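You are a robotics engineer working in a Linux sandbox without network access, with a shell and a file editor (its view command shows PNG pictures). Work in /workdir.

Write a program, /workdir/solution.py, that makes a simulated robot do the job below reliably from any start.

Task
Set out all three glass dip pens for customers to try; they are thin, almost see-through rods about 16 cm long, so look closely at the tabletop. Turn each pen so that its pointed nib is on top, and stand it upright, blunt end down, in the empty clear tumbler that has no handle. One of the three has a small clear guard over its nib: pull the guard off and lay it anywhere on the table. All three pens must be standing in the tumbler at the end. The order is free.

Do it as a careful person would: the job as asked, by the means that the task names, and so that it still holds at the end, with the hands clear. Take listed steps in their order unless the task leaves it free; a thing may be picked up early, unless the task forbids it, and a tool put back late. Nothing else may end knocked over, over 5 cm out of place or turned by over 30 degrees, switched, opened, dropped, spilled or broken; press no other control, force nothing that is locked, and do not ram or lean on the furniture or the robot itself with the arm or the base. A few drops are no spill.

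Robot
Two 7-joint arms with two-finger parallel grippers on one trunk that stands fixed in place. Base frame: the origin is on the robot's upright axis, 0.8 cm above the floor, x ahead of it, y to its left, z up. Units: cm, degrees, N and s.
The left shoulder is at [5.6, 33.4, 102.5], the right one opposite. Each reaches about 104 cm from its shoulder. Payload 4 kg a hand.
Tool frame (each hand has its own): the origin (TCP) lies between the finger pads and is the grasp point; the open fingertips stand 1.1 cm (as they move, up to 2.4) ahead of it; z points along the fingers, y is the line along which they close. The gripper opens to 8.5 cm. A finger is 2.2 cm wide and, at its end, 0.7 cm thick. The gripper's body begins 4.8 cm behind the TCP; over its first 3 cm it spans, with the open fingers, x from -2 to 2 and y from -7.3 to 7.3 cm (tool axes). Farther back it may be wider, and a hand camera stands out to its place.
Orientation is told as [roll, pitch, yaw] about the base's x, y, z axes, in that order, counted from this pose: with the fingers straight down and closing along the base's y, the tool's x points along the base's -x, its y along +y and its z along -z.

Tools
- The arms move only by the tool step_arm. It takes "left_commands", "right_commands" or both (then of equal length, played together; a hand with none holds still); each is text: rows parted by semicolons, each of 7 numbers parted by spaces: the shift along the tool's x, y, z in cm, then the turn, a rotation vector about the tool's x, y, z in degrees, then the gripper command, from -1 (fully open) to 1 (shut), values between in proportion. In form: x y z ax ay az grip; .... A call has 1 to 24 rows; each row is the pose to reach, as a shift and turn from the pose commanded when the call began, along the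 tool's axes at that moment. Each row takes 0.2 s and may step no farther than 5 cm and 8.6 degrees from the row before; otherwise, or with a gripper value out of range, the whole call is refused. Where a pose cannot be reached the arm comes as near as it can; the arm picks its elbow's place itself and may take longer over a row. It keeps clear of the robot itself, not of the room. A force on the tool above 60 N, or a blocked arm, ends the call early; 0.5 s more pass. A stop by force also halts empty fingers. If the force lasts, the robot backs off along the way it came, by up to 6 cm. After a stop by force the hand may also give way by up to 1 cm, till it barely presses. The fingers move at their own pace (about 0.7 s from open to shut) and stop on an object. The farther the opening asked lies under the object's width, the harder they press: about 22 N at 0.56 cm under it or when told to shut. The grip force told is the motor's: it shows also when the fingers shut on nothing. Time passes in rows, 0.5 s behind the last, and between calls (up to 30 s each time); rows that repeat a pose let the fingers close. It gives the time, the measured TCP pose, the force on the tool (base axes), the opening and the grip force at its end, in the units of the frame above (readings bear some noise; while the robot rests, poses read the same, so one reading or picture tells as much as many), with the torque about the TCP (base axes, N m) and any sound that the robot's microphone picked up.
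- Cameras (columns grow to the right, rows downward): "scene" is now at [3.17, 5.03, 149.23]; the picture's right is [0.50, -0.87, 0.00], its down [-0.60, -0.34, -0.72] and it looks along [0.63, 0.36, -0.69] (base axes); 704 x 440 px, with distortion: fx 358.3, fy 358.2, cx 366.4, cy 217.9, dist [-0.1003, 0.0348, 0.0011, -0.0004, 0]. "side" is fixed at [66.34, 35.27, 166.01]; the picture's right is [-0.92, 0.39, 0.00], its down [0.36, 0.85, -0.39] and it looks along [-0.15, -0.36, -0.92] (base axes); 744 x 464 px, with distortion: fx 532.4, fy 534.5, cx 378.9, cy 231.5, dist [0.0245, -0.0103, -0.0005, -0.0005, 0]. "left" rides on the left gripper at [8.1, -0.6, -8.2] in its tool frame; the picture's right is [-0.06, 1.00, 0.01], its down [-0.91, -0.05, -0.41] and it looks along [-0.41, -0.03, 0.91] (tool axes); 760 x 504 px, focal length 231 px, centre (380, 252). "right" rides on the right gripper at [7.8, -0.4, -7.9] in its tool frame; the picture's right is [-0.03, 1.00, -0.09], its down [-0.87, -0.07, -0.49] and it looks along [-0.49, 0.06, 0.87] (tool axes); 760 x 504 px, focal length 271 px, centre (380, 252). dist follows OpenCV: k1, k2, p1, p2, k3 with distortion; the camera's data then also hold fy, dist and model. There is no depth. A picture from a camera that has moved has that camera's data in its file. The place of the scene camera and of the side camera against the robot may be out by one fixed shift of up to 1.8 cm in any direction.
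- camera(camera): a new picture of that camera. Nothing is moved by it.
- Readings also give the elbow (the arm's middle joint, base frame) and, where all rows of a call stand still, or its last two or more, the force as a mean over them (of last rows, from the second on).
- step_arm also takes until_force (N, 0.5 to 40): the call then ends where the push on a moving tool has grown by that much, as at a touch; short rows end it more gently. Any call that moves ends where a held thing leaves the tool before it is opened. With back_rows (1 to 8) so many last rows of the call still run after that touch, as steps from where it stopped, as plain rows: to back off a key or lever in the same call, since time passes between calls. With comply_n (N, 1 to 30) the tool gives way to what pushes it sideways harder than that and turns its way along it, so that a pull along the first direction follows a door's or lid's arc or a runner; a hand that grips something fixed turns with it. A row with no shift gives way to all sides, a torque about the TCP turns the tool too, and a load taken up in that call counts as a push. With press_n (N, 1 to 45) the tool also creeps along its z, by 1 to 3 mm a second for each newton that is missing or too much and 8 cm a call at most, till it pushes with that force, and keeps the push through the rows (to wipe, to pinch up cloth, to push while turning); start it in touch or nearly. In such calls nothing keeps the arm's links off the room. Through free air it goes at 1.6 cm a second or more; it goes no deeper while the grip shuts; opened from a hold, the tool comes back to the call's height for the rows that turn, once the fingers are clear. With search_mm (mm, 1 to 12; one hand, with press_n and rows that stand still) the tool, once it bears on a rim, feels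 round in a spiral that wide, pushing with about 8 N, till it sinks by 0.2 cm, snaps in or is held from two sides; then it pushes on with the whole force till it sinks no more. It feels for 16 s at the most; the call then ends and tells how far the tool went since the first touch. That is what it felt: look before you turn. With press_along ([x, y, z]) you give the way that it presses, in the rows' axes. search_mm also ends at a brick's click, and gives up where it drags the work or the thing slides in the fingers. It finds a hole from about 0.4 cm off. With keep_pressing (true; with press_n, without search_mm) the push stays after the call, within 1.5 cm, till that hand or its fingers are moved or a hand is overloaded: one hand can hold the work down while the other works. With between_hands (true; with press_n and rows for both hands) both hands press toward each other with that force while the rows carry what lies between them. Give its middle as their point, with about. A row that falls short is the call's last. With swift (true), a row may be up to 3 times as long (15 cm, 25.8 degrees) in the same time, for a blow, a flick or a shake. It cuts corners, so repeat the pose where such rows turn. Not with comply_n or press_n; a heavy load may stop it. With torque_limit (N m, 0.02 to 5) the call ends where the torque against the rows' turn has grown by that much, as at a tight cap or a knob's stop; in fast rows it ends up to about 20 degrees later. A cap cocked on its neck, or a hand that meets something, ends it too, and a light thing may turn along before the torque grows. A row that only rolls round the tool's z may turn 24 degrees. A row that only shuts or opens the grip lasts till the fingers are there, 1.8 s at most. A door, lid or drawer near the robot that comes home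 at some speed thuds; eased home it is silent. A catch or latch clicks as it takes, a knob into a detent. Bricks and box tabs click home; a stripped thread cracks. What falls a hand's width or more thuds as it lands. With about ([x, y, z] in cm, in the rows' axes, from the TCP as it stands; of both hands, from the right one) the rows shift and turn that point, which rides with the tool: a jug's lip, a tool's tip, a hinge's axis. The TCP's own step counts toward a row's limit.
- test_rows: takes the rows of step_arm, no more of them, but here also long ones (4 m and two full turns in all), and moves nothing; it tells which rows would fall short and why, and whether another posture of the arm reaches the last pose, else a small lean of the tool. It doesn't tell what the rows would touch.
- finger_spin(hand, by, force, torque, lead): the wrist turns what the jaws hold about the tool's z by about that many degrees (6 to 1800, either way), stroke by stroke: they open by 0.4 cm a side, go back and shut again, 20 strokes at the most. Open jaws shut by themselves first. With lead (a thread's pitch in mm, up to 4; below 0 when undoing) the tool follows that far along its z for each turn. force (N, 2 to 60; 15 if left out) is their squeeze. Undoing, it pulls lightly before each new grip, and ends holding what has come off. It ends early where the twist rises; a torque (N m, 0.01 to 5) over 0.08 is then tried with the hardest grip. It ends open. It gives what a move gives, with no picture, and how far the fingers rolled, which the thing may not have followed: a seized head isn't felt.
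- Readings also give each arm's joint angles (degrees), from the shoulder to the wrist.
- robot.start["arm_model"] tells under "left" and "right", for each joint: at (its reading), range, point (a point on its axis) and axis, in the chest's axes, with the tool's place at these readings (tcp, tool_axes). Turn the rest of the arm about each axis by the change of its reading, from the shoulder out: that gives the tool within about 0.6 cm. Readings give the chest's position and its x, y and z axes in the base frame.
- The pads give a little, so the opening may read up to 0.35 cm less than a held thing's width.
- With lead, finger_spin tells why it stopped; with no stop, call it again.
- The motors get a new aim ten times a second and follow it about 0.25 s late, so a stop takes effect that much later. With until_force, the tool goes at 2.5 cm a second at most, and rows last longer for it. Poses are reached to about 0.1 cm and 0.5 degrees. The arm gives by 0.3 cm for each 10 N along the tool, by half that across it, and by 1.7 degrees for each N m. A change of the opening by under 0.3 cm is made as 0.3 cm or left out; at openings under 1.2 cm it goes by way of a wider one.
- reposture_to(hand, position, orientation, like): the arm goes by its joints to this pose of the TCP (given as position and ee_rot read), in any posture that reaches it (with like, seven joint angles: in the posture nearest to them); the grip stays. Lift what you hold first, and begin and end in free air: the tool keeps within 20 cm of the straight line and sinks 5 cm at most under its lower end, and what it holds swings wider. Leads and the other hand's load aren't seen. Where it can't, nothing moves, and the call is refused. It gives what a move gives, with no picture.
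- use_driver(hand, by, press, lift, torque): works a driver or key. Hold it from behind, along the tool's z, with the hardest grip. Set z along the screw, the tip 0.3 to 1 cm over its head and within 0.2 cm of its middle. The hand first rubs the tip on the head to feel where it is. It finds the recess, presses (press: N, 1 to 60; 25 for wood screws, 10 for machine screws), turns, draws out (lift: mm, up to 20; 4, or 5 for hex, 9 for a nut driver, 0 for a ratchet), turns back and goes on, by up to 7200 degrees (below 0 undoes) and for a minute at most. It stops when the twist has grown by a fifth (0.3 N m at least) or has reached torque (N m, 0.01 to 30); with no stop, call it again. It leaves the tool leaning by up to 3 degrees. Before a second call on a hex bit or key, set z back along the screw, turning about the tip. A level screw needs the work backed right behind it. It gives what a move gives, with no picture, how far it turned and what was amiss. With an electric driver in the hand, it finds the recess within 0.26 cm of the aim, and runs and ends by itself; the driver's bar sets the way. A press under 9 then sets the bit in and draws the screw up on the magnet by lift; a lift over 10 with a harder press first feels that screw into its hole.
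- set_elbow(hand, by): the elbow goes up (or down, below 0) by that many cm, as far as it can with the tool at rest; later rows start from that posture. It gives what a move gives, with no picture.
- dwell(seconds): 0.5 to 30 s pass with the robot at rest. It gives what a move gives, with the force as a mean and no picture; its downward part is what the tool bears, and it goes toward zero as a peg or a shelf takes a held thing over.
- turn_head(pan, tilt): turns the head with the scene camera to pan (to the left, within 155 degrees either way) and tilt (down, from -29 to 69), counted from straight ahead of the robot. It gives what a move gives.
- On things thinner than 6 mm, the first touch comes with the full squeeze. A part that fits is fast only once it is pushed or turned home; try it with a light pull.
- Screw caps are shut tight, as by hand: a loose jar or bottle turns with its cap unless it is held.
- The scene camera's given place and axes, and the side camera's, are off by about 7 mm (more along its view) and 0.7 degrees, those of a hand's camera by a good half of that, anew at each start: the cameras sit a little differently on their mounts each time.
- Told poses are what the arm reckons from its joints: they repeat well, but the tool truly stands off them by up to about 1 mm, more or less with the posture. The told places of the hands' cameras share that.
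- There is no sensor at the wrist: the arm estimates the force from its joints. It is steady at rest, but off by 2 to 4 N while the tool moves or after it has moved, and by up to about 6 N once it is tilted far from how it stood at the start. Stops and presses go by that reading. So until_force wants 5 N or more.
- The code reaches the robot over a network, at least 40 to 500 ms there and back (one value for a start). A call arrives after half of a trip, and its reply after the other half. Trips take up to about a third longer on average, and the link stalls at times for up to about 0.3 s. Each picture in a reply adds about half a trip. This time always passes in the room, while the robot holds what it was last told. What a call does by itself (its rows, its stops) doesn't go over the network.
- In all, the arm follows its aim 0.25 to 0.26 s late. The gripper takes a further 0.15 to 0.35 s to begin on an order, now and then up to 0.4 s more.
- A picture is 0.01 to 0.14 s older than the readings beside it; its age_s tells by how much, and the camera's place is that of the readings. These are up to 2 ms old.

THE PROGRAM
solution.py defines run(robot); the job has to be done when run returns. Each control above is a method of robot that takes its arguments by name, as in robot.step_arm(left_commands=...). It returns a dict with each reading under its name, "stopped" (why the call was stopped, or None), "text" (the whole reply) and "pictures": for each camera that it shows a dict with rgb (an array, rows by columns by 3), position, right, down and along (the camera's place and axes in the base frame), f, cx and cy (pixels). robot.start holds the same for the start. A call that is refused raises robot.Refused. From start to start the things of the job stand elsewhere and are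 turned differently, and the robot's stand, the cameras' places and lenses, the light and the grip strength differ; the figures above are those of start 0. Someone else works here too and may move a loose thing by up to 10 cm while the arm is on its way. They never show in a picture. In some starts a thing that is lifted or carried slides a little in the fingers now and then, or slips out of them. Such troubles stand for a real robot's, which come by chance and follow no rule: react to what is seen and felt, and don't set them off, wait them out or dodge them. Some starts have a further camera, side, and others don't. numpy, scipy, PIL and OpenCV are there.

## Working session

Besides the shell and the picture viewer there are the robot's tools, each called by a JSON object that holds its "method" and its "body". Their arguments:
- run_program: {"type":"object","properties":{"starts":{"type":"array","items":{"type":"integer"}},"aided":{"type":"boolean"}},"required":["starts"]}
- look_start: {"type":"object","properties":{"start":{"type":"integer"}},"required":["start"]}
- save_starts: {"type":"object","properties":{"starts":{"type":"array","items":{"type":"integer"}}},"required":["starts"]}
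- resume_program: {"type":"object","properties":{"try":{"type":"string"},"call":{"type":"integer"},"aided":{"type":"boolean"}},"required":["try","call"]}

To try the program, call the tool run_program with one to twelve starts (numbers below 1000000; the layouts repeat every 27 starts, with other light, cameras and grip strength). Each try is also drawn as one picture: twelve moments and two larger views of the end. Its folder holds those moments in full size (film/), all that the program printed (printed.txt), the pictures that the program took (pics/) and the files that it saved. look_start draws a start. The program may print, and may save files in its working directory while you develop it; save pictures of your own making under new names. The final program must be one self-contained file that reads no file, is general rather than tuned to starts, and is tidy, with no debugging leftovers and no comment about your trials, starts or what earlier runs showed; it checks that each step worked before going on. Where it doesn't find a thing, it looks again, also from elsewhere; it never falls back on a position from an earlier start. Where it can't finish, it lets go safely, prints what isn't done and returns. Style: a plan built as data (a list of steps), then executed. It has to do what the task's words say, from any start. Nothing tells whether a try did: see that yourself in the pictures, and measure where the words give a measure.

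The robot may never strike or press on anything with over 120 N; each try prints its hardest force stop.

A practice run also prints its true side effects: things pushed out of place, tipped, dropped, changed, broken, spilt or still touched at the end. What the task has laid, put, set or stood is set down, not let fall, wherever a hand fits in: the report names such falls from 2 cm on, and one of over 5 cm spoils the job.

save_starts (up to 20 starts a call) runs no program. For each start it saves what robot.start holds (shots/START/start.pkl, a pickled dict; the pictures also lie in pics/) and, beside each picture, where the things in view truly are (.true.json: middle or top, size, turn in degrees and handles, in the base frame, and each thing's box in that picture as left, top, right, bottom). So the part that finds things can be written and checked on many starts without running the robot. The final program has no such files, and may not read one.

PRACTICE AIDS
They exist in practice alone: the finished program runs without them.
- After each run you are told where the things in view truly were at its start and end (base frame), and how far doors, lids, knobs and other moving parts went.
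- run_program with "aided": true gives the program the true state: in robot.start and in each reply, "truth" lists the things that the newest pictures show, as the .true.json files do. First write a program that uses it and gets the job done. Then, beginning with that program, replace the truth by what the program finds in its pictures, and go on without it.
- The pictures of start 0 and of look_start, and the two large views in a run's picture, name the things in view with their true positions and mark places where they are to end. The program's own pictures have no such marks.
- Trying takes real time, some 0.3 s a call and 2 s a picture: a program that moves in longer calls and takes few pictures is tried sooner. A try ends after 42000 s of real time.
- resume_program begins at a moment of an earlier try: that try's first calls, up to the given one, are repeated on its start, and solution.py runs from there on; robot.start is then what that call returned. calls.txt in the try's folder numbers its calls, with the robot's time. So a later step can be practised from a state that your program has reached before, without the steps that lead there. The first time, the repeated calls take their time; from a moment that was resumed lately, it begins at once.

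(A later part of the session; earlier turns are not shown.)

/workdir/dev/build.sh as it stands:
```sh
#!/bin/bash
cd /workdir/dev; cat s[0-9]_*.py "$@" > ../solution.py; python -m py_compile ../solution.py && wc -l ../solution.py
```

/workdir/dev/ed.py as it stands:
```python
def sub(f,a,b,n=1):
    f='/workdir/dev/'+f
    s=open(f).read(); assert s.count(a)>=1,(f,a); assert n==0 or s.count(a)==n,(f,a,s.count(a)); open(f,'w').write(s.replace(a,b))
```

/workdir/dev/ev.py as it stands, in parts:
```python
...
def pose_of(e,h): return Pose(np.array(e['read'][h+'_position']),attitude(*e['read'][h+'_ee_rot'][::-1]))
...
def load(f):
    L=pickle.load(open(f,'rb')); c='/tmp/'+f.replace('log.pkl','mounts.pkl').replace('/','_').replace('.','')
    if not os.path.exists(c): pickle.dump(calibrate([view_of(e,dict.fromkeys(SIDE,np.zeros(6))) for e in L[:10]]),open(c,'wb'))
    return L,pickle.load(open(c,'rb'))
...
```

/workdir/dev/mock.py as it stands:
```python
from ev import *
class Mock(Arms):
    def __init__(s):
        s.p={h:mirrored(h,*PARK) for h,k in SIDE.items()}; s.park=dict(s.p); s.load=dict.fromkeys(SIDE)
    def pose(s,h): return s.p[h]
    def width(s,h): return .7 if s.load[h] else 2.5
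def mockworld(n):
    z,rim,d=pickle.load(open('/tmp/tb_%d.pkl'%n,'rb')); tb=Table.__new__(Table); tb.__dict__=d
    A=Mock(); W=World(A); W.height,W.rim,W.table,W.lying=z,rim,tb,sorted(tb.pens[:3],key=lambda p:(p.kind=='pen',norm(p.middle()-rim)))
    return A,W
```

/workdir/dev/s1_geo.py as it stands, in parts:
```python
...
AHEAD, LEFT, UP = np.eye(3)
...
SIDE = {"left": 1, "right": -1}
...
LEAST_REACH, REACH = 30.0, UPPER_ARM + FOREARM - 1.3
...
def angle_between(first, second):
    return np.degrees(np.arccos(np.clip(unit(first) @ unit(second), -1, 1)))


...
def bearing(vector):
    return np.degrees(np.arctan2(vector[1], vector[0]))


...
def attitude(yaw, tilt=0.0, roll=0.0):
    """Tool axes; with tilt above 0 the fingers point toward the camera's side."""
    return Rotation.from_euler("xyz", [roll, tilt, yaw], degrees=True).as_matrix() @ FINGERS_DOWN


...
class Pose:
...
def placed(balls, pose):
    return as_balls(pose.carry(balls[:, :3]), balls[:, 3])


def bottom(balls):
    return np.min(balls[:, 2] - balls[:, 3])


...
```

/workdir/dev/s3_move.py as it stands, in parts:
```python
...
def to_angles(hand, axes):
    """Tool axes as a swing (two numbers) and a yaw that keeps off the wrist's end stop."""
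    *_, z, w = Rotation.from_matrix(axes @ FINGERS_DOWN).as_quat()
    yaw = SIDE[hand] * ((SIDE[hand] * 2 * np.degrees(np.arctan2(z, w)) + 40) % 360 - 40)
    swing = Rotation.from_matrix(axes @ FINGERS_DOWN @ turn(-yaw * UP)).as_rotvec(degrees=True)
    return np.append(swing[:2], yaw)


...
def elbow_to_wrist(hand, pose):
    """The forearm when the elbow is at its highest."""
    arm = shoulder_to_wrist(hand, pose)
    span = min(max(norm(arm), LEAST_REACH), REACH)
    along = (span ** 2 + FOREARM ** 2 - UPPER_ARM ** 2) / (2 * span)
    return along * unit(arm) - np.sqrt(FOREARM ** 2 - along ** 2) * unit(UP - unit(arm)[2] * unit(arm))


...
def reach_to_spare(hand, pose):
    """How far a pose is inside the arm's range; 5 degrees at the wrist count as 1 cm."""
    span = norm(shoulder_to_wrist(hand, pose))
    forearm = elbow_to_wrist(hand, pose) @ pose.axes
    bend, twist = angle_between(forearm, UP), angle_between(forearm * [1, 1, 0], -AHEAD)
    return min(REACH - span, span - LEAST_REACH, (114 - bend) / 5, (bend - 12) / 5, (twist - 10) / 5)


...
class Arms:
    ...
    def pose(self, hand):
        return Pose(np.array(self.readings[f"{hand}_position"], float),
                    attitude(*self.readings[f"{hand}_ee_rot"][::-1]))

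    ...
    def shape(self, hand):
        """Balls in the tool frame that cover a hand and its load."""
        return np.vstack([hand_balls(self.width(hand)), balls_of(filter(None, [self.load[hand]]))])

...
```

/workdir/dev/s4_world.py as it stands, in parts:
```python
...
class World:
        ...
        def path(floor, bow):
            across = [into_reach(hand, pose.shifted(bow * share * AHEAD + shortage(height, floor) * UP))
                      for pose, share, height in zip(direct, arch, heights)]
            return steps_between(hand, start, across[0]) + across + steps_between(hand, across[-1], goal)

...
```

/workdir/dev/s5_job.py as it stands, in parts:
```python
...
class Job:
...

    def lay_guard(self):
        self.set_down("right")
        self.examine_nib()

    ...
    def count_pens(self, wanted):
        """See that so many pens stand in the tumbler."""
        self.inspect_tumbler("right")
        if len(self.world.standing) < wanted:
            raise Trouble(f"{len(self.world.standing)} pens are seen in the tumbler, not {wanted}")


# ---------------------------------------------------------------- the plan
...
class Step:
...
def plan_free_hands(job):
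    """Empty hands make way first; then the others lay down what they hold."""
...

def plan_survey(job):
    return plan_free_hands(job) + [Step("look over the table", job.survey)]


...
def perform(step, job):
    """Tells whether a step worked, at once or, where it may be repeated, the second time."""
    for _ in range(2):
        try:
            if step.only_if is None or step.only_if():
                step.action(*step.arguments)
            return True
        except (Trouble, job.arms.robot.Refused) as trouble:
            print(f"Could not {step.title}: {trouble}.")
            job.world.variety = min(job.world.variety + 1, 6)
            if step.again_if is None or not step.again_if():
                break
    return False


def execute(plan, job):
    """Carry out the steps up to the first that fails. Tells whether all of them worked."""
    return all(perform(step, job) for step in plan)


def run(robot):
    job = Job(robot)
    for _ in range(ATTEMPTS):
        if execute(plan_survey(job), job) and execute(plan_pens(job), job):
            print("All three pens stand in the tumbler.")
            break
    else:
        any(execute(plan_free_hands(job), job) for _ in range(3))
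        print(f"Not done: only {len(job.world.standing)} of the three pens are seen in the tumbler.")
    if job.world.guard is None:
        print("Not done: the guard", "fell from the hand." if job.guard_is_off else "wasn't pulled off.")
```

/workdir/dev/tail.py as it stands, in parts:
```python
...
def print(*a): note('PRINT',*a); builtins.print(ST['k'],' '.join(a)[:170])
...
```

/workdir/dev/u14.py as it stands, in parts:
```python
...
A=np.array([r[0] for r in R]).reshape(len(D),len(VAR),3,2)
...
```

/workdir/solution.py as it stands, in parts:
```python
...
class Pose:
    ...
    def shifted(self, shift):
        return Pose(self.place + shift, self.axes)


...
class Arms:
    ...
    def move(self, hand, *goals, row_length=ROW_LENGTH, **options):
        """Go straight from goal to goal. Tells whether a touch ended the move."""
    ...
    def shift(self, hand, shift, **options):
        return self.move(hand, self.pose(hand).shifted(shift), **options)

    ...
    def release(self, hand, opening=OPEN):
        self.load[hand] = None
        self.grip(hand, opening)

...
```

```bash
cd /workdir; ls runs | tail -30; cat runs/018_start55/out.txt | cut -c1-260; cat dev/faults.py
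```

```text
013_start13
013_start14
013_start15
013_start16
013_start8
013_start9
014_start1
014_start13
014_start3
015_start0
016_start29
016_start30
016_start31
016_start32
016_start34
016_start40
017_start27
017_start33
017_start34
017_start35
017_start36
017_start37
017_start38
017_start39
018_start55
018_start56
018_start57
018_start58
018_start59
018_start62
0 0 look over the table
24 30.7   rim [ 73.76 -35.29  89.  ] [ 0. -0.  0.] [array([ 0.06, -0.09, -0.1 ])]
24 30.7 survey 80.6 [(array([65.3 , 11.28, 81.03]), 'p', 0.52), (array([73.31, 10.44, 81.03]), 'p', 0.63), (array([69.32, 10.74, 81.04]), 'g', 0.6)] 0
24 30.7 pick up a pen
28 44.7   close guarded pen 0.76 [ 0.03 -0.    0.  ] ERR [ 0.19 -0.07 -0.07] tilt 88/88
32 47.8   close guarded pen 0.67 [ 0.    0.03 -0.  ] ERR [ 0.19 -0.04 -0.07] tilt 88/88
35 53.7   feel left True pad 0.22 None
36 55.1   take left 0.53 [0.9, -2.5, 0.9] [0.3, -0.9, 2.6]
37 56.5 hold it out
39 57.5   meet [70.   12.45  5.29] [-28.11  -0.    90.  ]
42 60.1 examine its nib
42 60.1 PRINT FAULT examine its nib
43 61.4   ! ['heard: thud']
46 69.2 PRINT Could not examine its nib: the guarded pen slipped out of the left hand.
46 69.2 TROUBLE
46 69.2 clear the right hand
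47 73.5 clear the left hand
49 79.1 look over the table
73 110.8   rim [ 73.69 -35.28  89.1 ] [-0.07  0.02  0.1 ] [array([-0.01, -0.08, -0.  ])]
73 110.8 survey 80.7 [(array([65.26, 11.41, 81.13]), 'p', 0.55), (array([73.26, 10.48, 81.13]), 'p', 0.63), (array([70.08, 10.03, 81.14]), 'g', 0.53)] 0
73 110.8 pick up a pen
77 124.7   close guarded pen 0.75 [0.06 0.06 0.  ] ERR [ 0.16 -0.02  0.03] tilt 88/88
81 127.7   close guarded pen 0.65 [-0.02 -0.15  0.  ] ERR [ 0.14 -0.17  0.03] tilt 88/88
84 133.8   feel left True pad 0.16 None
85 135.0   take left 0.53 [1.4, -1.5, 0.3] [0.0, -0.5, 1.4]
86 136.4 hold it out
88 137.4   meet [70.   12.48  5.28] [-28.31  -0.    90.  ]
91 139.8 examine its nib
94 145.4     fit pen 17.73 0.6
94 145.4     fit guarded pen 20.15 0.66
94 145.4   held left guarded pen 0.66 dbutt [-0.17 -0.14  0.18] dnib [-0.06  0.23 -0.02] ERR [ 0.02 -0.06  0.08] tilt 89/90
94 145.4 pull off the guard
97 151.0   take right 0.84 [0.8, -1.8, -0.4] [-2.7, -1.0, 3.0]
98 153.2   ! ['heard: pop']
98 153.2 lay down the guard
101 159.2   feel right True pad -0.06 butt 0.90
106 164.9     fit pen 13.1 0.58
106 164.9     fit (guarded) 11.74 0.48
106 164.9   held left pen 0.58 dbutt [ 0.48  0.08 -0.1 ] dnib [-0.02 -0.1   0.79] ERR [ 0.03 -0.5  -0.13] tilt 93/90
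106 164.9 hand the pen over
109 172.4   take right 1.0 [0.1, -1.6, 0.1] [1.3, 0.6, 3.6]
111 175.3 stand it in the tumbler
112 178.9   ins az-120 l17 foot [0. 0.] back 90
116 190.5   rim [ 73.71 -35.14  89.26] [0.01 0.13 0.16] [array([0.01, 0.06, 0.16])]
116 190.5     fit pen 8.17 0.65
116 190.5   held right pen 0.65 dbutt [-0.08 -0.07  0.12] dnib [0.08 0.03 0.02] ERR [-0.07 -0.26  0.3 ] tilt 17/15
120 201.3   feel right True pad 10.9 butt 1.56
122 205.9 clear the left hand
123 211.3 see that it stands
129 219.9   rim [ 73.71 -35.2   89.26] [ 0.01 -0.06  0.  ] [array([0.01, 0.  , 0.16])]
129 219.9   standing ['az-120 l37 m0.70 ERR [-0.01 -0.08  0.05] tilt 37/37']
129 219.9 pick up a pen
133 226.0   close pen 0.79 [0.05 0.02 0.16] ERR [ 0.1  -0.19  0.19] tilt 88/88
137 229.0   close pen 0.7 [-0.08 -0.14  0.  ] ERR [ 0.03 -0.33  0.19] tilt 88/88
140 235.4   feel left True pad -0.02 None
141 236.6   take left 0.53 [0.6, -1.7, -0.2] [-1.1, -0.1, 2.0]
142 238.0 hold it out
144 239.0   meet [70.   16.34  5.28] [-27.71  -0.    90.  ]
147 241.7 examine its nib
150 247.7     fit pen 13.06 0.56
150 247.7     fit (guarded) 11.51 0.45
150 247.7   held left pen 0.56 dbutt [ 0.18 -0.02  0.16] dnib [0.07 0.03 0.36] ERR [ 0.08 -0.47 -0.06] tilt 91/90
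150 247.7 hand the pen over
153 256.1   take right 1.0 [1.0, -1.1, -0.4] [-1.0, 0.1, 3.1]
155 258.9 stand it in the tumbler
155 258.9 PRINT FAULT stand it
156 262.3   ins az-30 l17 foot [0. 0.] back 150
160 273.5   rim [ 73.82 -35.16  89.24] [ 0.11  0.04 -0.02] [array([0.12, 0.04, 0.14])]
160 273.5     fit pen 7.13 0.64
160 273.5   held right pen 0.64 dbutt [-1.95 -0.04  1.61] dnib [ 0.59  0.01 -0.27] ERR [ 0.15 -0.12 -0.47] tilt 5/6
161 279.3   ins az150 l13 foot [-0.43  0.25] back 150
165 287.1   rim [ 73.76 -35.16  89.24] [-0.06  0.    0.  ] [array([0.06, 0.04, 0.14])]
165 287.1     fit pen 17.15 0.67
165 287.1   held right pen 0.67 dbutt [-0.03 -0.11 -0.12] dnib [-0.07  0.03 -0.1 ] ERR [ 0.2  -0.17 -0.33] tilt 13/12
169 298.7   feel right True pad 11.01 butt 0.90
171 303.1 clear the left hand
172 308.6 see that it stands
178 318.0   rim [ 73.69 -35.18  89.24] [-0.07 -0.02  0.  ] [array([-0.01,  0.02,  0.14])]
178 318.0   standing ['az143 l37 m0.72 ERR [-0.14  0.1   0.08] tilt 37/37', 'az-124 l38 m0.66 ERR [-0.07 -0.04 -0.02] tilt 38/37']
178 318.0 pick up a pen
182 323.9   close pen 0.76 [ 0.04 -0.04  0.14] ERR [ 0.1  -0.22  0.17] tilt 88/88
186 326.9   close pen 0.71 [-0.04 -0.12  0.  ] ERR [ 0.05 -0.34  0.17] tilt 88/88
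189 333.2   feel left True pad 0.0 None
190 334.4   take left 0.53 [0.4, -0.3, -0.7] [-0.3, -0.9, 4.3]
191 335.8 hold it out
193 336.8   meet [70.   16.43  5.28] [-28.41  -0.    90.  ]
196 339.4 examine its nib
199 345.2     fit pen 12.88 0.55
199 345.2     fit (guarded) 11.66 0.47
199 345.2   held left pen 0.55 dbutt [ 0.24 -0.02  0.1 ] dnib [0.06 0.03 0.43] ERR [-0.03 -0.57  0.  ] tilt 91/90
199 345.2 hand the pen over
202 353.3   take right 1.0 [1.0, -1.4, -1.7] [0.4, -0.6, 1.8]
204 356.3 stand it in the tumbler
205 359.8   ins az0 l6 foot [1.5 0. ] back -150
206 365.8   ! ['right hand out of reach, approached as far as the arm can: row 22 (row 22: joint 7 at its end (1 is at the shoulder); short by 0.5 cm and 1.0 degrees)']
206 365.8 PRINT Could not stand it in the tumbler: the right hand fell 4.4 cm short.
207 366.9   ins az0 l6 foot [1.5 0. ] back -150
208 367.9   ! ['right hand out of reach, approached as far as the arm can: row 1 (row 1: joint 7 at its end (1 is at the shoulder); short by 1.3 cm and 4.0 degrees)']
208 367.9 PRINT Could not stand it in the tumbler: the right hand fell 4.0 cm short.
208 367.9 TROUBLE
208 367.9 clear the left hand
209 368.9 empty the right hand
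212 377.0   feel right True pad -0.07 butt 1.53
214 380.0 clear the right hand
215 385.1 look over the table
239 420.3   rim [ 73.74 -35.22  89.1 ] [ 0.05 -0.04 -0.14] [array([ 0.04, -0.02, -0.  ])]
239 420.3 survey 80.7 [(array([74.42, 10.02, 81.13]), 'p', 0.61)] 2
239 420.3 pick up a pen
243 436.6   close pen 0.75 [ 0.05  0.38 -0.  ] ERR [ 0.16 -0.1   0.03] tilt 88/88
247 439.6   close pen 0.68 [ 0.01 -0.09  0.  ] ERR [ 0.17 -0.19  0.03] tilt 88/88
250 445.5   feel left True pad 0.12 None
251 447.0   take left 0.53 [0.9, -1.8, 0.0] [-2.0, -1.5, 2.0]
252 448.5 hold it out
254 450.5   meet [74.   12.5   5.28] [-28.21  -0.    90.  ]
257 453.9 examine its nib
261 464.1     fit pen 13.19 0.56
261 464.1     fit (guarded) 12.19 0.49
261 464.1   held left pen 0.56 dbutt [0.32 0.05 0.1 ] dnib [ 0.09 -0.09  0.51] ERR [ 0.08 -0.52 -0.06] tilt 92/90
261 464.1 hand the pen over
264 472.0   take right 1.0 [1.0, 0.0, -1.3] [-0.3, 0.0, 3.5]
266 475.1 stand it in the tumbler
267 478.9   ins az90 l9 foot [0. 1.] back 180
271 489.4   rim [ 73.78 -35.11  89.22] [0.04 0.11 0.12] [array([0.08, 0.09, 0.12])]
271 489.4     fit pen 7.13 0.41
271 489.4   held right pen 0.41 dbutt [-0.21  0.2   0.1 ] dnib [-0.01 -0.08 -0.02] ERR [0.07 0.08 0.46] tilt 8/9
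275 500.3   feel right True pad 11.12 butt 1.66
277 504.5 clear the left hand
278 509.5 see that all pens stand
284 519.8   rim [ 73.74 -35.24  89.22] [-0.04 -0.13  0.  ] [array([ 0.04, -0.04,  0.12])]
284 519.8   standing ['az-125 l35 m0.67 ERR [-0.09 -0.39  0.17] tilt 35/37', 'az141 l36 m0.73 ERR [-0.31 -0.04  0.15] tilt 36/37', 'az92 l13 m0.57 ERR [-0.07 -0.01  0.12] tilt 13/14']
284 519.8 clear the right hand
285 522.9 PRINT All three pens stand in the tumbler.
285 522.9 cpu 39.6


# ---- development only: faults made by the test itself
def drop(job,hand):
    A=job.arms; l=A.load[hand]; A.load[hand]=None; A.grip(hand,1.6); A.robot.dwell(seconds=.5); A.grip(hand,0); A.load[hand]=l
def swing(job,hand,deg,slide):
    l=job.arms.load[hand]; s=l.along(UP*1.2); a=turn(LEFT*deg)@l.axis; job.arms.load[hand]=replace(l,butt=l.at(s)-a*(s+slide),axis=a)
def wrong_tumbler(job,d):
    W=job.world; W.rim=W.rim+d; W.standing=[replace(p,butt=p.butt+d) for p in W.standing]
def wrong_pen(st,d): st.arguments[0].butt=st.arguments[0].butt+d
def drop_high(job):
    job.park('left'); pen,back=job.world.insertion(); r=job.world.route('right',holding(job.arms.load['right'],pen,back).shifted(ENTRY*pen.axis),RIM_HEIGHT+2); job.arms.move('right',*r[:len(r)*2//3]); drop(job,'right')
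def drop_over(job): job.line_up(); drop(job,'right')
CASES={
 (74,-35):[('examine its nib',1,lambda s,j:drop(j,'left')),('stand it',2,lambda s,j:swing(j,'right',10,.8))],
 (66,-19):[('lay down',1,lambda s,j:drop(j,'right')),('examine its nib',2,lambda s,j:swing(j,'left',8,1))],
 (67,7):[('stand it',2,lambda s,j:drop_over(j)),('pick up',1,lambda s,j:wrong_pen(s,[3,5,0]))],
 (67,0):[('stand it',1,lambda s,j:drop_high(j))],
 (62,-32):[('pick up',1,lambda s,j:wrong_tumbler(j,[5,8,0])),('stand it',2,lambda s,j:wrong_tumbler(j,[7,-6,0]))],
 (74,-15):[('stand it',1,lambda s,j:wrong_tumbler(j,[-7,-6,0])),('stand it',3,lambda s,j:drop_high(j))],
}
SEEN={}
def FAULT(st,job):
    if job.world.rim is None: return
    case=ST.setdefault('case',min(CASES,key=lambda c:norm(job.world.rim[:2]-c))); SEEN[st.title]=SEEN.get(st.title,0)+1
    for title,n,f in CASES[case]:
        if st.title.startswith(title) and SEEN[st.title]==n: print('FAULT',title); f(st,job)
```

```bash
cd /workdir; cat dev/u7.py; cat dev/ed.py; cat dev/ev.py | head -60; ls dev
```

```text
from mock import *
from multiprocessing import Pool
def one(n):
    A,W=mockworld(n); z,rim=W.height,W.rim
    out=['%d rim %s'%(n,rim[:2].round())]; TT={}
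    def tm(n,fn,*a):
        t=time.time(); r=fn(*a); TT[n]=max(TT.get(n,0),round(time.time()-t,1)); return r
    def go(h,p,low=2):
        r=tm('route',W.route,h,p,low); A.p[h]=p; return max(bottom(placed(A.shape(h),q))-z for q in r)
    try:
      while W.lying:
        pen=W.lying.pop(0); g=tm('grasp',W.grasp,pen,SIDE); go(g.hand,g.hover(10)); A.p[g.hand]=g.pose; l=A.load['left']=pen.carried(g.pose.inverse()); A.p['left']=g.pose.shifted(3*UP)
        m=tm('meet',W.meeting_pose); h=go('left',m); p=A.held('left'); back=-m.axes[:,2]
        o='  %s s%.1f t%.0f | %s h%.0f/%.0f y%.0f p%.0f r%.0f'%(g.hand[0],l.along(UP*2.2),90-angle_between(l.axis,UP),p.middle()[:2].round(),p.butt[2]-z,h,bearing(p.axis),90-angle_between(p.axis,UP),90-angle_between(m.axes[:,1],UP))
        go('right',tm('side',W.side_viewpoint,'right',(10,17.4),W.other_hand('right')))
        if p.kind!='pen':
            q=GUARD_HOLD.on(p,back); go('right',q.shifted(4*p.axis)); A.load['right']=replace(p,kind='guard').carried(q.inverse()); r=tm('rest',W.resting_pose,'right'); go('right',r); W.guard=A.held('right'); A.load['right']=None; o+=' G%s'%W.guard.middle()[:2].round()
        q=BULB_HOLD.on(p,back); go('right',q.shifted(8*p.axis)); A.p['right']=q; A.load={'left':None,'right':replace(p,kind='pen').carried(q.inverse())}; A.p['left']=m.shifted(5*back-p.axis); go('left',A.park['left'],10)
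        pen,b=tm('ins',W.insertion); q=holding(A.load['right'],pen,b); e=q.shifted(ENTRY*pen.axis); go('right',e,10.5)
        if not W.lying and len(sys.argv)>2: r=A.load['right'].carried(tm('restpen',W.resting_pose,'right')); o+=' REST %s y%.0f'%(r.middle()[:2].round(),bearing(r.axis))
        v=tm('side',W.side_viewpoint,'left',(-1,8),np.vstack([W.other_hand('left'),placed(A.shape('right'),q)])); go('left',v,4); eye=v.carry(EYE)-A.held('right').at(4); A.p['right']=q; p=A.held('right')
        o+=' | az%.0f l%.0f gap%.1f b%.0f sq%.1f d%.0f'%(bearing(p.axis),angle_between(p.axis,UP),min(9,gaps(p.balls(),balls_of(W.standing)).min()),bearing(b),abs(unit(eye)@q.axes[:,1]),norm(eye)); out.append(o)
        u=unit((p.at(7.6)-rim)*[1,1,0]); W.standing.append(Rod(rim-7.2*UP-2.75*u,unit(5.4*u+7.2*UP))); A.load['right']=None; A.p['right']=e; go('left',A.park['left'],10); go('right',A.park['right'],10)
    except Trouble as t: out.append('TROUBLE %s'%t)
    print('\n'.join(out),{k:v for k,v in TT.items() if v>2},flush=True)
with Pool(2) as p: p.map(one,eval(sys.argv[1]))
def sub(f,a,b,n=1):
    f='/workdir/dev/'+f
    s=open(f).read(); assert s.count(a)>=1,(f,a); assert n==0 or s.count(a)==n,(f,a,s.count(a)); open(f,'w').write(s.replace(a,b))
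import pickle,glob,time,sys,os
D=os.path.dirname(os.path.abspath(__file__))
exec(''.join(open(f).read() for f in sorted(glob.glob(D+'/s[0-9]_*.py'))))
np.set_printoptions(suppress=True,linewidth=200,precision=2,legacy='1.25')
def axis_of(t): return turn(UP*t['yaw'])@[0,np.sin(np.radians(t['tilt'])),np.cos(np.radians(t['tilt']))]
def pose_of(e,h): return Pose(np.array(e['read'][h+'_position']),attitude(*e['read'][h+'_ee_rot'][::-1]))
def view_of(e,M):
    h=e['cam'];o=OTHER[h]
    v=View(e['pic'],h).corrected(M).without_balls(np.vstack([placed(gripper_balls(e['read'][h+'_grip_width']),pose_of(e,h)),placed(hand_balls(e['read'][o+'_grip_width']),pose_of(e,o))])); v.rgb=e['pic']['rgb']; return v
def load(f):
    L=pickle.load(open(f,'rb')); c='/tmp/'+f.replace('log.pkl','mounts.pkl').replace('/','_').replace('.','')
    if not os.path.exists(c): pickle.dump(calibrate([view_of(e,dict.fromkeys(SIDE,np.zeros(6))) for e in L[:10]]),open(c,'wb'))
    return L,pickle.load(open(c,'rb'))
def T(e,n): return [t for t in e['truth'] if t['name']==n]
def sp(v):
    s=v.sparkle; im=np.dstack([np.nan_to_num(s)*255]*3); im[np.isnan(s)]=[90,0,0]; return np.ascontiguousarray(im.astype(np.uint8))
a1.py
a2.py
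build.sh
cal_new.py
e1.py
e2.py
e3.py
e4.py
e5.py
ed.py
ev.py
faults.py
last_solution.py
lib0.py
mock.py
old_s1.py
old_s2.py
p0.py
probe1.py
s1_geo.py
s2_see.py
s3_move.py
s4_world.py
s5_job.py
show.py
t0.py
t1.py
t2.py
t3.py
t4.py
t5.py
t6.py
t7.py
t8.py
t9.py
tail.py
truths.py
u1.py
u10.py
u11.py
u12.py
u13.py
u14.py
u15.py
u16.py
u2.py
u3.py
u4.py
u5.py
u6.py
u7.py
u8.py
u9.py
```

```bash
cd /workdir/dev; cat > v1.py <<'E'
from ev import *
st=pickle.load(open(glob.glob('../shots/*/start.pkl')[0],'rb'))
for h in SIDE: print(h,[j['range'] for j in st['arm_model'][h]['joints']] if 'joints' in st['arm_model'][h] else st['arm_model'][h])
rows=[]
for f in sorted(glob.glob('../runs/01[678]*/log.pkl')):
    for e in pickle.load(open(f,'rb')):
        for h in SIDE:
            p=pose_of(e,h); fa=elbow_to_wrist(h,p)@p.axes
            rows.append((SIDE[h],bearing(fa*[-1,1,0])%360,e['read'][h+'_joint angles'][6],angle_between(fa,UP),e['read'][h+'_joint angles'][5],to_angles(h,p.axes)[2]))
R=np.unique(np.round(rows),axis=0); pickle.dump(R,open('/tmp/j7.pkl','wb'))
for s in (1,-1):
    r=R[R[:,0]==s]; r=r[np.argsort(r[:,2])]; print(r[np.r_[0:6,np.linspace(0,len(r)-1,14).astype(int),-6:0]])
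E
python v1.py; grep -n "^20[5-8]" ../runs/018_start55/calls.txt | cut -c1-400
```

```text
left {'at': [81.91, -7.77, 64.63, 83.58, 7.22, 99.77, 163.61], 'range': [[-175.0, 175.0], [-126.0, 126.0], [-175.0, 175.0], [2.0, 145.0], [-175.0, 175.0], [-117.0, 117.0], [-175.0, 175.0]], 'point': [[6.0, 33.0, -12.84], [6.53, 33.08, 0.0], [6.76, 35.98, 20.84], [6.17, 38.19, 41.77], [25.7, 31.83, 45.35], [35.72, 28.88, 47.14], [35.7, 28.9, 30.39]], 'axis': [[0.0, 0.0, -1.0], [0.99, 0.1408, 0.0], [-0.019, 0.1338, 0.9908], [0.2982, 0.9467, -0.1221], [0.9462, -0.2763, 0.1683], [0.28, 0.96, 0.0018], [-0.0008, 0.0021, -1.0]], 'slides': [False, False, False, False, False, False, False], 'tcp': [35.69, 28.93, 16.19], 'tool_axes': [[-1.0, -0.0022, 0.0008], [-0.0022, 1.0, 0.0021], [-0.0008, 0.0021, -1.0]]}
right {'at': [42.82, 17.6, -1.97, 67.99, 0.66, 94.35, 135.32], 'range': [[-175.0, 175.0], [-126.0, 126.0], [-175.0, 175.0], [2.0, 145.0], [-175.0, 175.0], [-117.0, 117.0], [-175.0, 175.0]], 'point': [[6.0, -33.0, -12.84], [6.37, -33.39, 0.0], [11.47, -29.54, 20.05], [15.68, -24.76, 40.11], [30.02, -9.7, 41.72], [37.52, -2.27, 42.54], [37.53, -2.25, 25.79]], 'axis': [[0.0, 0.0, 1.0], [-0.6797, 0.7335, 0.0], [-0.2218, -0.2055, -0.9532], [-0.7033, 0.7108, 0.0104], [-0.7093, -0.7007, -0.077], [-0.7027, 0.7114, -0.001], [-0.0015, -0.0001, 1.0]], 'slides': [False, False, False, False, False, False, False], 'tcp': [37.55, -2.25, 11.59], 'tool_axes': [[-1.0, 0.0006, -0.0015], [0.0006, 1.0, 0.0001], [0.0015, 0.0001, -1.0]]}
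[[   1.   45. -117.   31.   43.  135.]
 [   1.   78.  -85.   83.   86.  274.]
 [   1.   76.  -83.   27.   38.  263.]
 [   1.   94.  -65.   42.   24.  134.]
 [   1.   96.  -62.   41.   23.  134.]
 [   1.   78.  -61.   33.    2.  134.]
 [   1.   45. -117.   31.   43.  135.]
 [   1.  286.   61.   61.   61.   93.]
 [   1.  291.   90.   70.   64.   94.]
 [   1.  276.   96.   75.   75.   90.]
 [   1.  283.  100.   62.   60.   96.]
 [   1.  293.  103.   61.   56.   87.]
 [   1.  289.  105.   62.   59.   90.]
 [   1.  288.  107.   65.   64.   95.]
 [   1.  288.  109.   70.   71.   95.]
 [   1.  292.  112.   69.   69.   96.]
 [   1.  302.  120.   93.   93.   70.]
 [   1.  303.  123.   94.   94.   70.]
 [   1.  329.  148.   90.   90.   10.]
 [   1.  348.  168.  100.  100.   10.]
 [   1.  345.  165.   98.   98.   10.]
 [   1.  348.  167.   97.   97.   10.]
 [   1.  348.  167.  101.  101.   10.]
 [   1.  348.  168.  107.  107.   10.]
 [   1.  348.  168.  101.  101.   10.]
 [   1.  348.  168.  100.  100.   10.]]
[[  -1.  216.  -16.   43.   35. -127.]
 [  -1.  229.   -4.   36.   23. -127.]
 [  -1.  217.    2.   42.   34. -127.]
 [  -1.  229.    5.   36.   24. -126.]
 [  -1.  220.    7.   33.   23. -127.]
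 [  -1.  160.   15.   85.   90. -120.]
 [  -1.  216.  -16.   43.   35. -127.]
 [  -1.  132.   50.   78.   77.  -85.]
 [  -1.  133.   71.   44.   37.  -55.]
 [  -1.  103.   80.   67.   66.  -55.]
 [  -1.   94.   89.   70.   69.  -60.]
 [  -1.   75.   97.   70.   80.  -28.]
 [  -1.   56.  105.   68.   61.  -67.]
 [  -1.   56.  111.   56.   49.  -67.]
 [  -1.   57.  118.   56.   53.  -67.]
 [  -1.   57.  123.  112.  111.  -50.]
 [  -1.   42.  132.   98.   94.  -67.]
 [  -1.   34.  143.   76.   74.  -67.]
 [  -1.   28.  150.   90.   89.  -67.]
 [  -1.  335.  175.   72.   89.   29.]
 [  -1.   12.  166.   46.   46.   33.]
 [  -1.   13.  166.  103.  103.  -10.]
 [  -1.   12.  167.  104.  104.  -10.]
 [  -1.   12.  168.   99.   99.  -10.]
 [  -1.   13.  168.   44.   44.    3.]
 [  -1.  335.  175.   72.   89.   29.]]
205:205 359.8 s step_arm
206:206 365.8 s step_arm
207:207 366.9 s step_arm
208:208 367.9 s step_arm
```

```bash
cd /workdir/dev; cat mock.py; ls ../shots | tr '\n' ' '; python u7.py "range(17)" rest > /tmp/before.txt 2>&1; python - <<'E'
from ed import sub
sub('s3_move.py','''    bend, twist = angle_between(forearm, UP), angle_between(forearm * [1, 1, 0], -AHEAD)
    return min(REACH - span, span - LEAST_REACH, (114 - bend) / 5, (bend - 12) / 5, (twist - 10) / 5)
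''','''    bend, yaw = angle_between(forearm, UP), to_angles(hand, pose.axes)[2]
    twist = SIDE[hand] * (yaw + (bearing(forearm) - yaw) % 360 - 180)
    return min(REACH - span, span - LEAST_REACH, min(bend - 12, 114 - bend, twist - 10, 350 - twist) / 5)
''')
E
python - <<'E'
import os; os.chdir('/workdir/dev')
import sys; sys.path.insert(0,'.')
from ev import *
for h in SIDE:
  for y in (-30,0,10,90,200,280):
    p=Pose(np.array([60,20.*SIDE[h],105]),attitude(y*SIDE[h])); f=elbow_to_wrist(h,p)@p.axes; yaw=to_angles(h,p.axes)[2]
    print(h,y,round(SIDE[h]*(yaw+(bearing(f)-yaw)%360-180)),round(reach_to_spare(h,p),1))
E
python u7.py "range(17)" rest > /tmp/after.txt 2>&1; grep -c TROUBLE /tmp/before.txt /tmp/after.txt; diff <(sed 's/{.*//' /tmp/before.txt | sort) <(sed 's/{.*//' /tmp/after.txt | sort)
```

```text
from ev import *
class Mock(Arms):
    def __init__(s):
        s.p={h:mirrored(h,*PARK) for h,k in SIDE.items()}; s.park=dict(s.p); s.load=dict.fromkeys(SIDE)
    def pose(s,h): return s.p[h]
    def width(s,h): return .7 if s.load[h] else 2.5
def mockworld(n):
    z,rim,d=pickle.load(open('/tmp/tb_%d.pkl'%n,'rb')); tb=Table.__new__(Table); tb.__dict__=d
    A=Mock(); W=World(A); W.height,W.rim,W.table,W.lying=z,rim,tb,sorted(tb.pens[:3],key=lambda p:(p.kind=='pen',norm(p.middle()-rim)))
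    return A,W
0 1 10 11 12 13 14 15 16 2 3 4 5 6 7 8 9 left -30 -16 -5.3
left 0 14 0.7
left 10 24 2.7
left 90 104 5.2
left 200 214 5.2
left 280 294 5.2
right -30 -16 -5.3
right 0 14 0.7
right 10 24 2.7
right 90 104 5.2
right 200 214 5.2
right 280 294 5.2
/tmp/before.txt:0
/tmp/after.txt:0
31c31
<   l s6.5 t28 | [62. 18.] h3/3 y-90 p-0 r0 REST [70. 10.] y-90 | az120 l6 gap0.7 b-150 sq0.6 d24 
---
>   l s6.5 t28 | [62. 18.] h3/3 y-90 p-0 r0 REST [74. 10.] y-90 | az-45 l6 gap0.7 b-120 sq0.8 d24 
40c40
<   l s6.5 t28 | [66. 14.] h3/3 y-115 p0 r0 REST [74. 14.] y-90 | az-60 l9 gap0.7 b-150 sq0.9 d17 
---
>   l s6.5 t28 | [66. 14.] h3/3 y-115 p0 r0 REST [74. 14.] y-90 | az105 l6 gap0.7 b180 sq0.6 d32 
42c42
<   l s6.5 t28 | [66. 14.] h3/3 y-90 p0 r0 REST [66. 10.] y-90 | az135 l6 gap0.7 b-150 sq0.9 d17 
---
>   l s6.5 t28 | [66. 14.] h3/3 y-90 p0 r0 REST [66. 10.] y-90 | az150 l9 gap0.7 b60 sq0.6 d17 
44c44
<   l s6.5 t28 | [66. 18.] h3/3 y-90 p-0 r0 REST [ 66. -22.] y-90 | az120 l6 gap0.7 b-150 sq0.8 d32 
---
>   l s6.5 t28 | [66. 18.] h3/3 y-90 p-0 r0 REST [ 66. -22.] y-90 | az120 l6 gap0.7 b180 sq0.7 d32 
```

```bash
cd /workdir/dev; python - <<'E'
from ed import sub
sub('u7.py',"o+=' | az%.0f","o+=' LB%.0f'%(bottom(placed(A.shape('left'),v))-z); o+=' | az%.0f")
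E
python u7.py "range(17)" | grep -o "LB[0-9-]*" | sort | uniq -c | tr '\n' ' '; grep -n -B6 -A8 "would meet" ../runs/018_start59/out.txt | cut -c1-240 | head -40
```

```text
      2 LB10       4 LB11       6 LB12       3 LB13       3 LB14       8 LB15       5 LB17       2 LB21       2 LB25       1 LB26       6 LB9 52-115 215.1 PRINT FAULT stand it
53-116 219.0   ins az0 l13 foot [0.5 0. ] back 150
54-121 233.6   rim [ 61.58 -32.27  88.12] [-7.02  6.14  0.01] [array([-0.12,  0.02,  0.12])]
55-121 233.6     fit pen 6.74 0.45
56-121 233.6   held right pen 0.45 dbutt [-0.03  0.07  0.02] dnib [ 0.01 -0.02 -0.01] ERR [-0.17 -0.08  0.05] tilt 13/12
57-123 242.2   ins az0 l17 foot [0. 0.] back 150
58:126 251.3   ! ['left hand out of reach, approached as far as the arm can: row 3 (row 3: the arm would meet the other arm; short by 1.9 cm and 2.0 degrees)']
59-126 251.3 PRINT Could not stand it in the tumbler: the left hand fell 2.1 cm short.
60-128 258.2   ins az0 l17 foot [0. 0.] back 150
61-133 266.6   rim [ 61.6  -32.31  88.12] [ 0.02 -0.03  0.  ] [array([-0.1 , -0.01,  0.12])]
62-133 266.6     fit pen 8.13 0.53
63-133 266.6   held right pen 0.53 dbutt [0.02 0.   0.13] dnib [0.22 0.   0.01] ERR [-0.28 -0.05 -0.07] tilt 16/17
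64-137 279.0   feel right True pad 10.65 butt 1.13
65-139 283.7 clear the left hand
66-141 290.8 see that it standsmultiprocessing.pool.RemoteTraceback: 
"""
Traceback (most recent call last):
  File "/workdir/dev/u7.py", line 4, in one
    A,W=mockworld(n); z,rim=W.height,W.rim
        ~~~~~~~~~^^^
  File "/workdir/dev/mock.py", line 8, in mockworld
    z,rim,d=pickle.load(open('/tmp/tb_%d.pkl'%n,'rb')); tb=Table.__new__(Table); tb.__dict__=d
                        ~~~~^^^^^^^^^^^^^^^^^^^^^^^^^
FileNotFoundError: [Errno 2] No such file or directory: '/tmp/tb_0.pkl'
"""

The above exception was the direct cause of the following exception:

Traceback (most recent call last):
  File "/workdir/dev/u7.py", line 26, in <module>
    with Pool(2) as p: p.map(one,eval(sys.argv[1]))
                       ~~~~~^^^^^^^^^^^^^^^^^^^^^^^
FileNotFoundError: [Errno 2] No such file or directory: '/tmp/tb_0.pkl'
```

```bash
cd /workdir/dev; python - <<'E'
from ed import sub
sub('s5_job.py','job.world.variety = min(job.world.variety + 1, 6)','job.world.variety = min(job.world.variety + 2, 6)')
sub('s5_job.py','''are seen in the tumbler, not {wanted}")
''','''are seen in the tumbler, not {wanted}")
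        self.world.variety = 0
''')
sub('s5_job.py','''    def lay_guard(self):''','''    def let_go(self, hand):
        """The last resort: straight down until something is touched, then open and rise."""
        arms, start = self.arms, self.arms.pose(hand)
        arms.shift(hand, (self.world.height - start.place[2]) * UP, row_length=0.3, until_force=6.5)
        arms.release(hand)
        arms.move(hand, start.shifted(5 * UP))

    def lay_guard(self):''')
sub('s5_job.py','''def plan_survey(job):''','''def plan_let_go(job):
    return [Step(f"let go with the {hand} hand", job.let_go, (hand,))
            for hand in SIDE if job.arms.load[hand]]


def plan_survey(job):''')
sub('s5_job.py','''        any(execute(plan_free_hands(job), job) for _ in range(3))
        print(f"Not done: only {len(job.world.standing)} of the three pens are seen in the tumbler.")
    if job.world.guard is None:
        print("Not done: the guard", "fell from the hand." if job.guard_is_off else "wasn't pulled off.")''','''        if not execute(plan_free_hands(job), job):
            execute(plan_let_go(job), job)
        print(f"Not finished: {len(job.world.standing)} of the three pens are seen in the tumbler.")
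    if not job.guard_is_off:
        print("Not done: the guard wasn't pulled off.")
    elif job.world.guard is None:
        print("The guard is off, but it slipped from the hand before it was laid down.")
''')
E
./build.sh; awk 'length>100{print FILENAME": "FNR": "length}' s[1-5]_*.py | wc -l;  awk 'length>108{print FILENAME": "FNR": "length}' s[1-5]_*.py; python -m pyflakes ../solution.py 2>&1 | head; tail -c 300 ../solution.py | cat -A | tail -4; ./build.sh tail.py
```

```text
1338 ../solution.py
21
s4_world.py: 89: 111
s4_world.py: 234: 111
python3.13: No module named pyflakes
        print("Not done: the guard wasn't pulled off.")$
    elif job.world.guard is None:$
        print("The guard is off, but it slipped from the hand before it was laid down.")$
$
1399 ../solution.py
```

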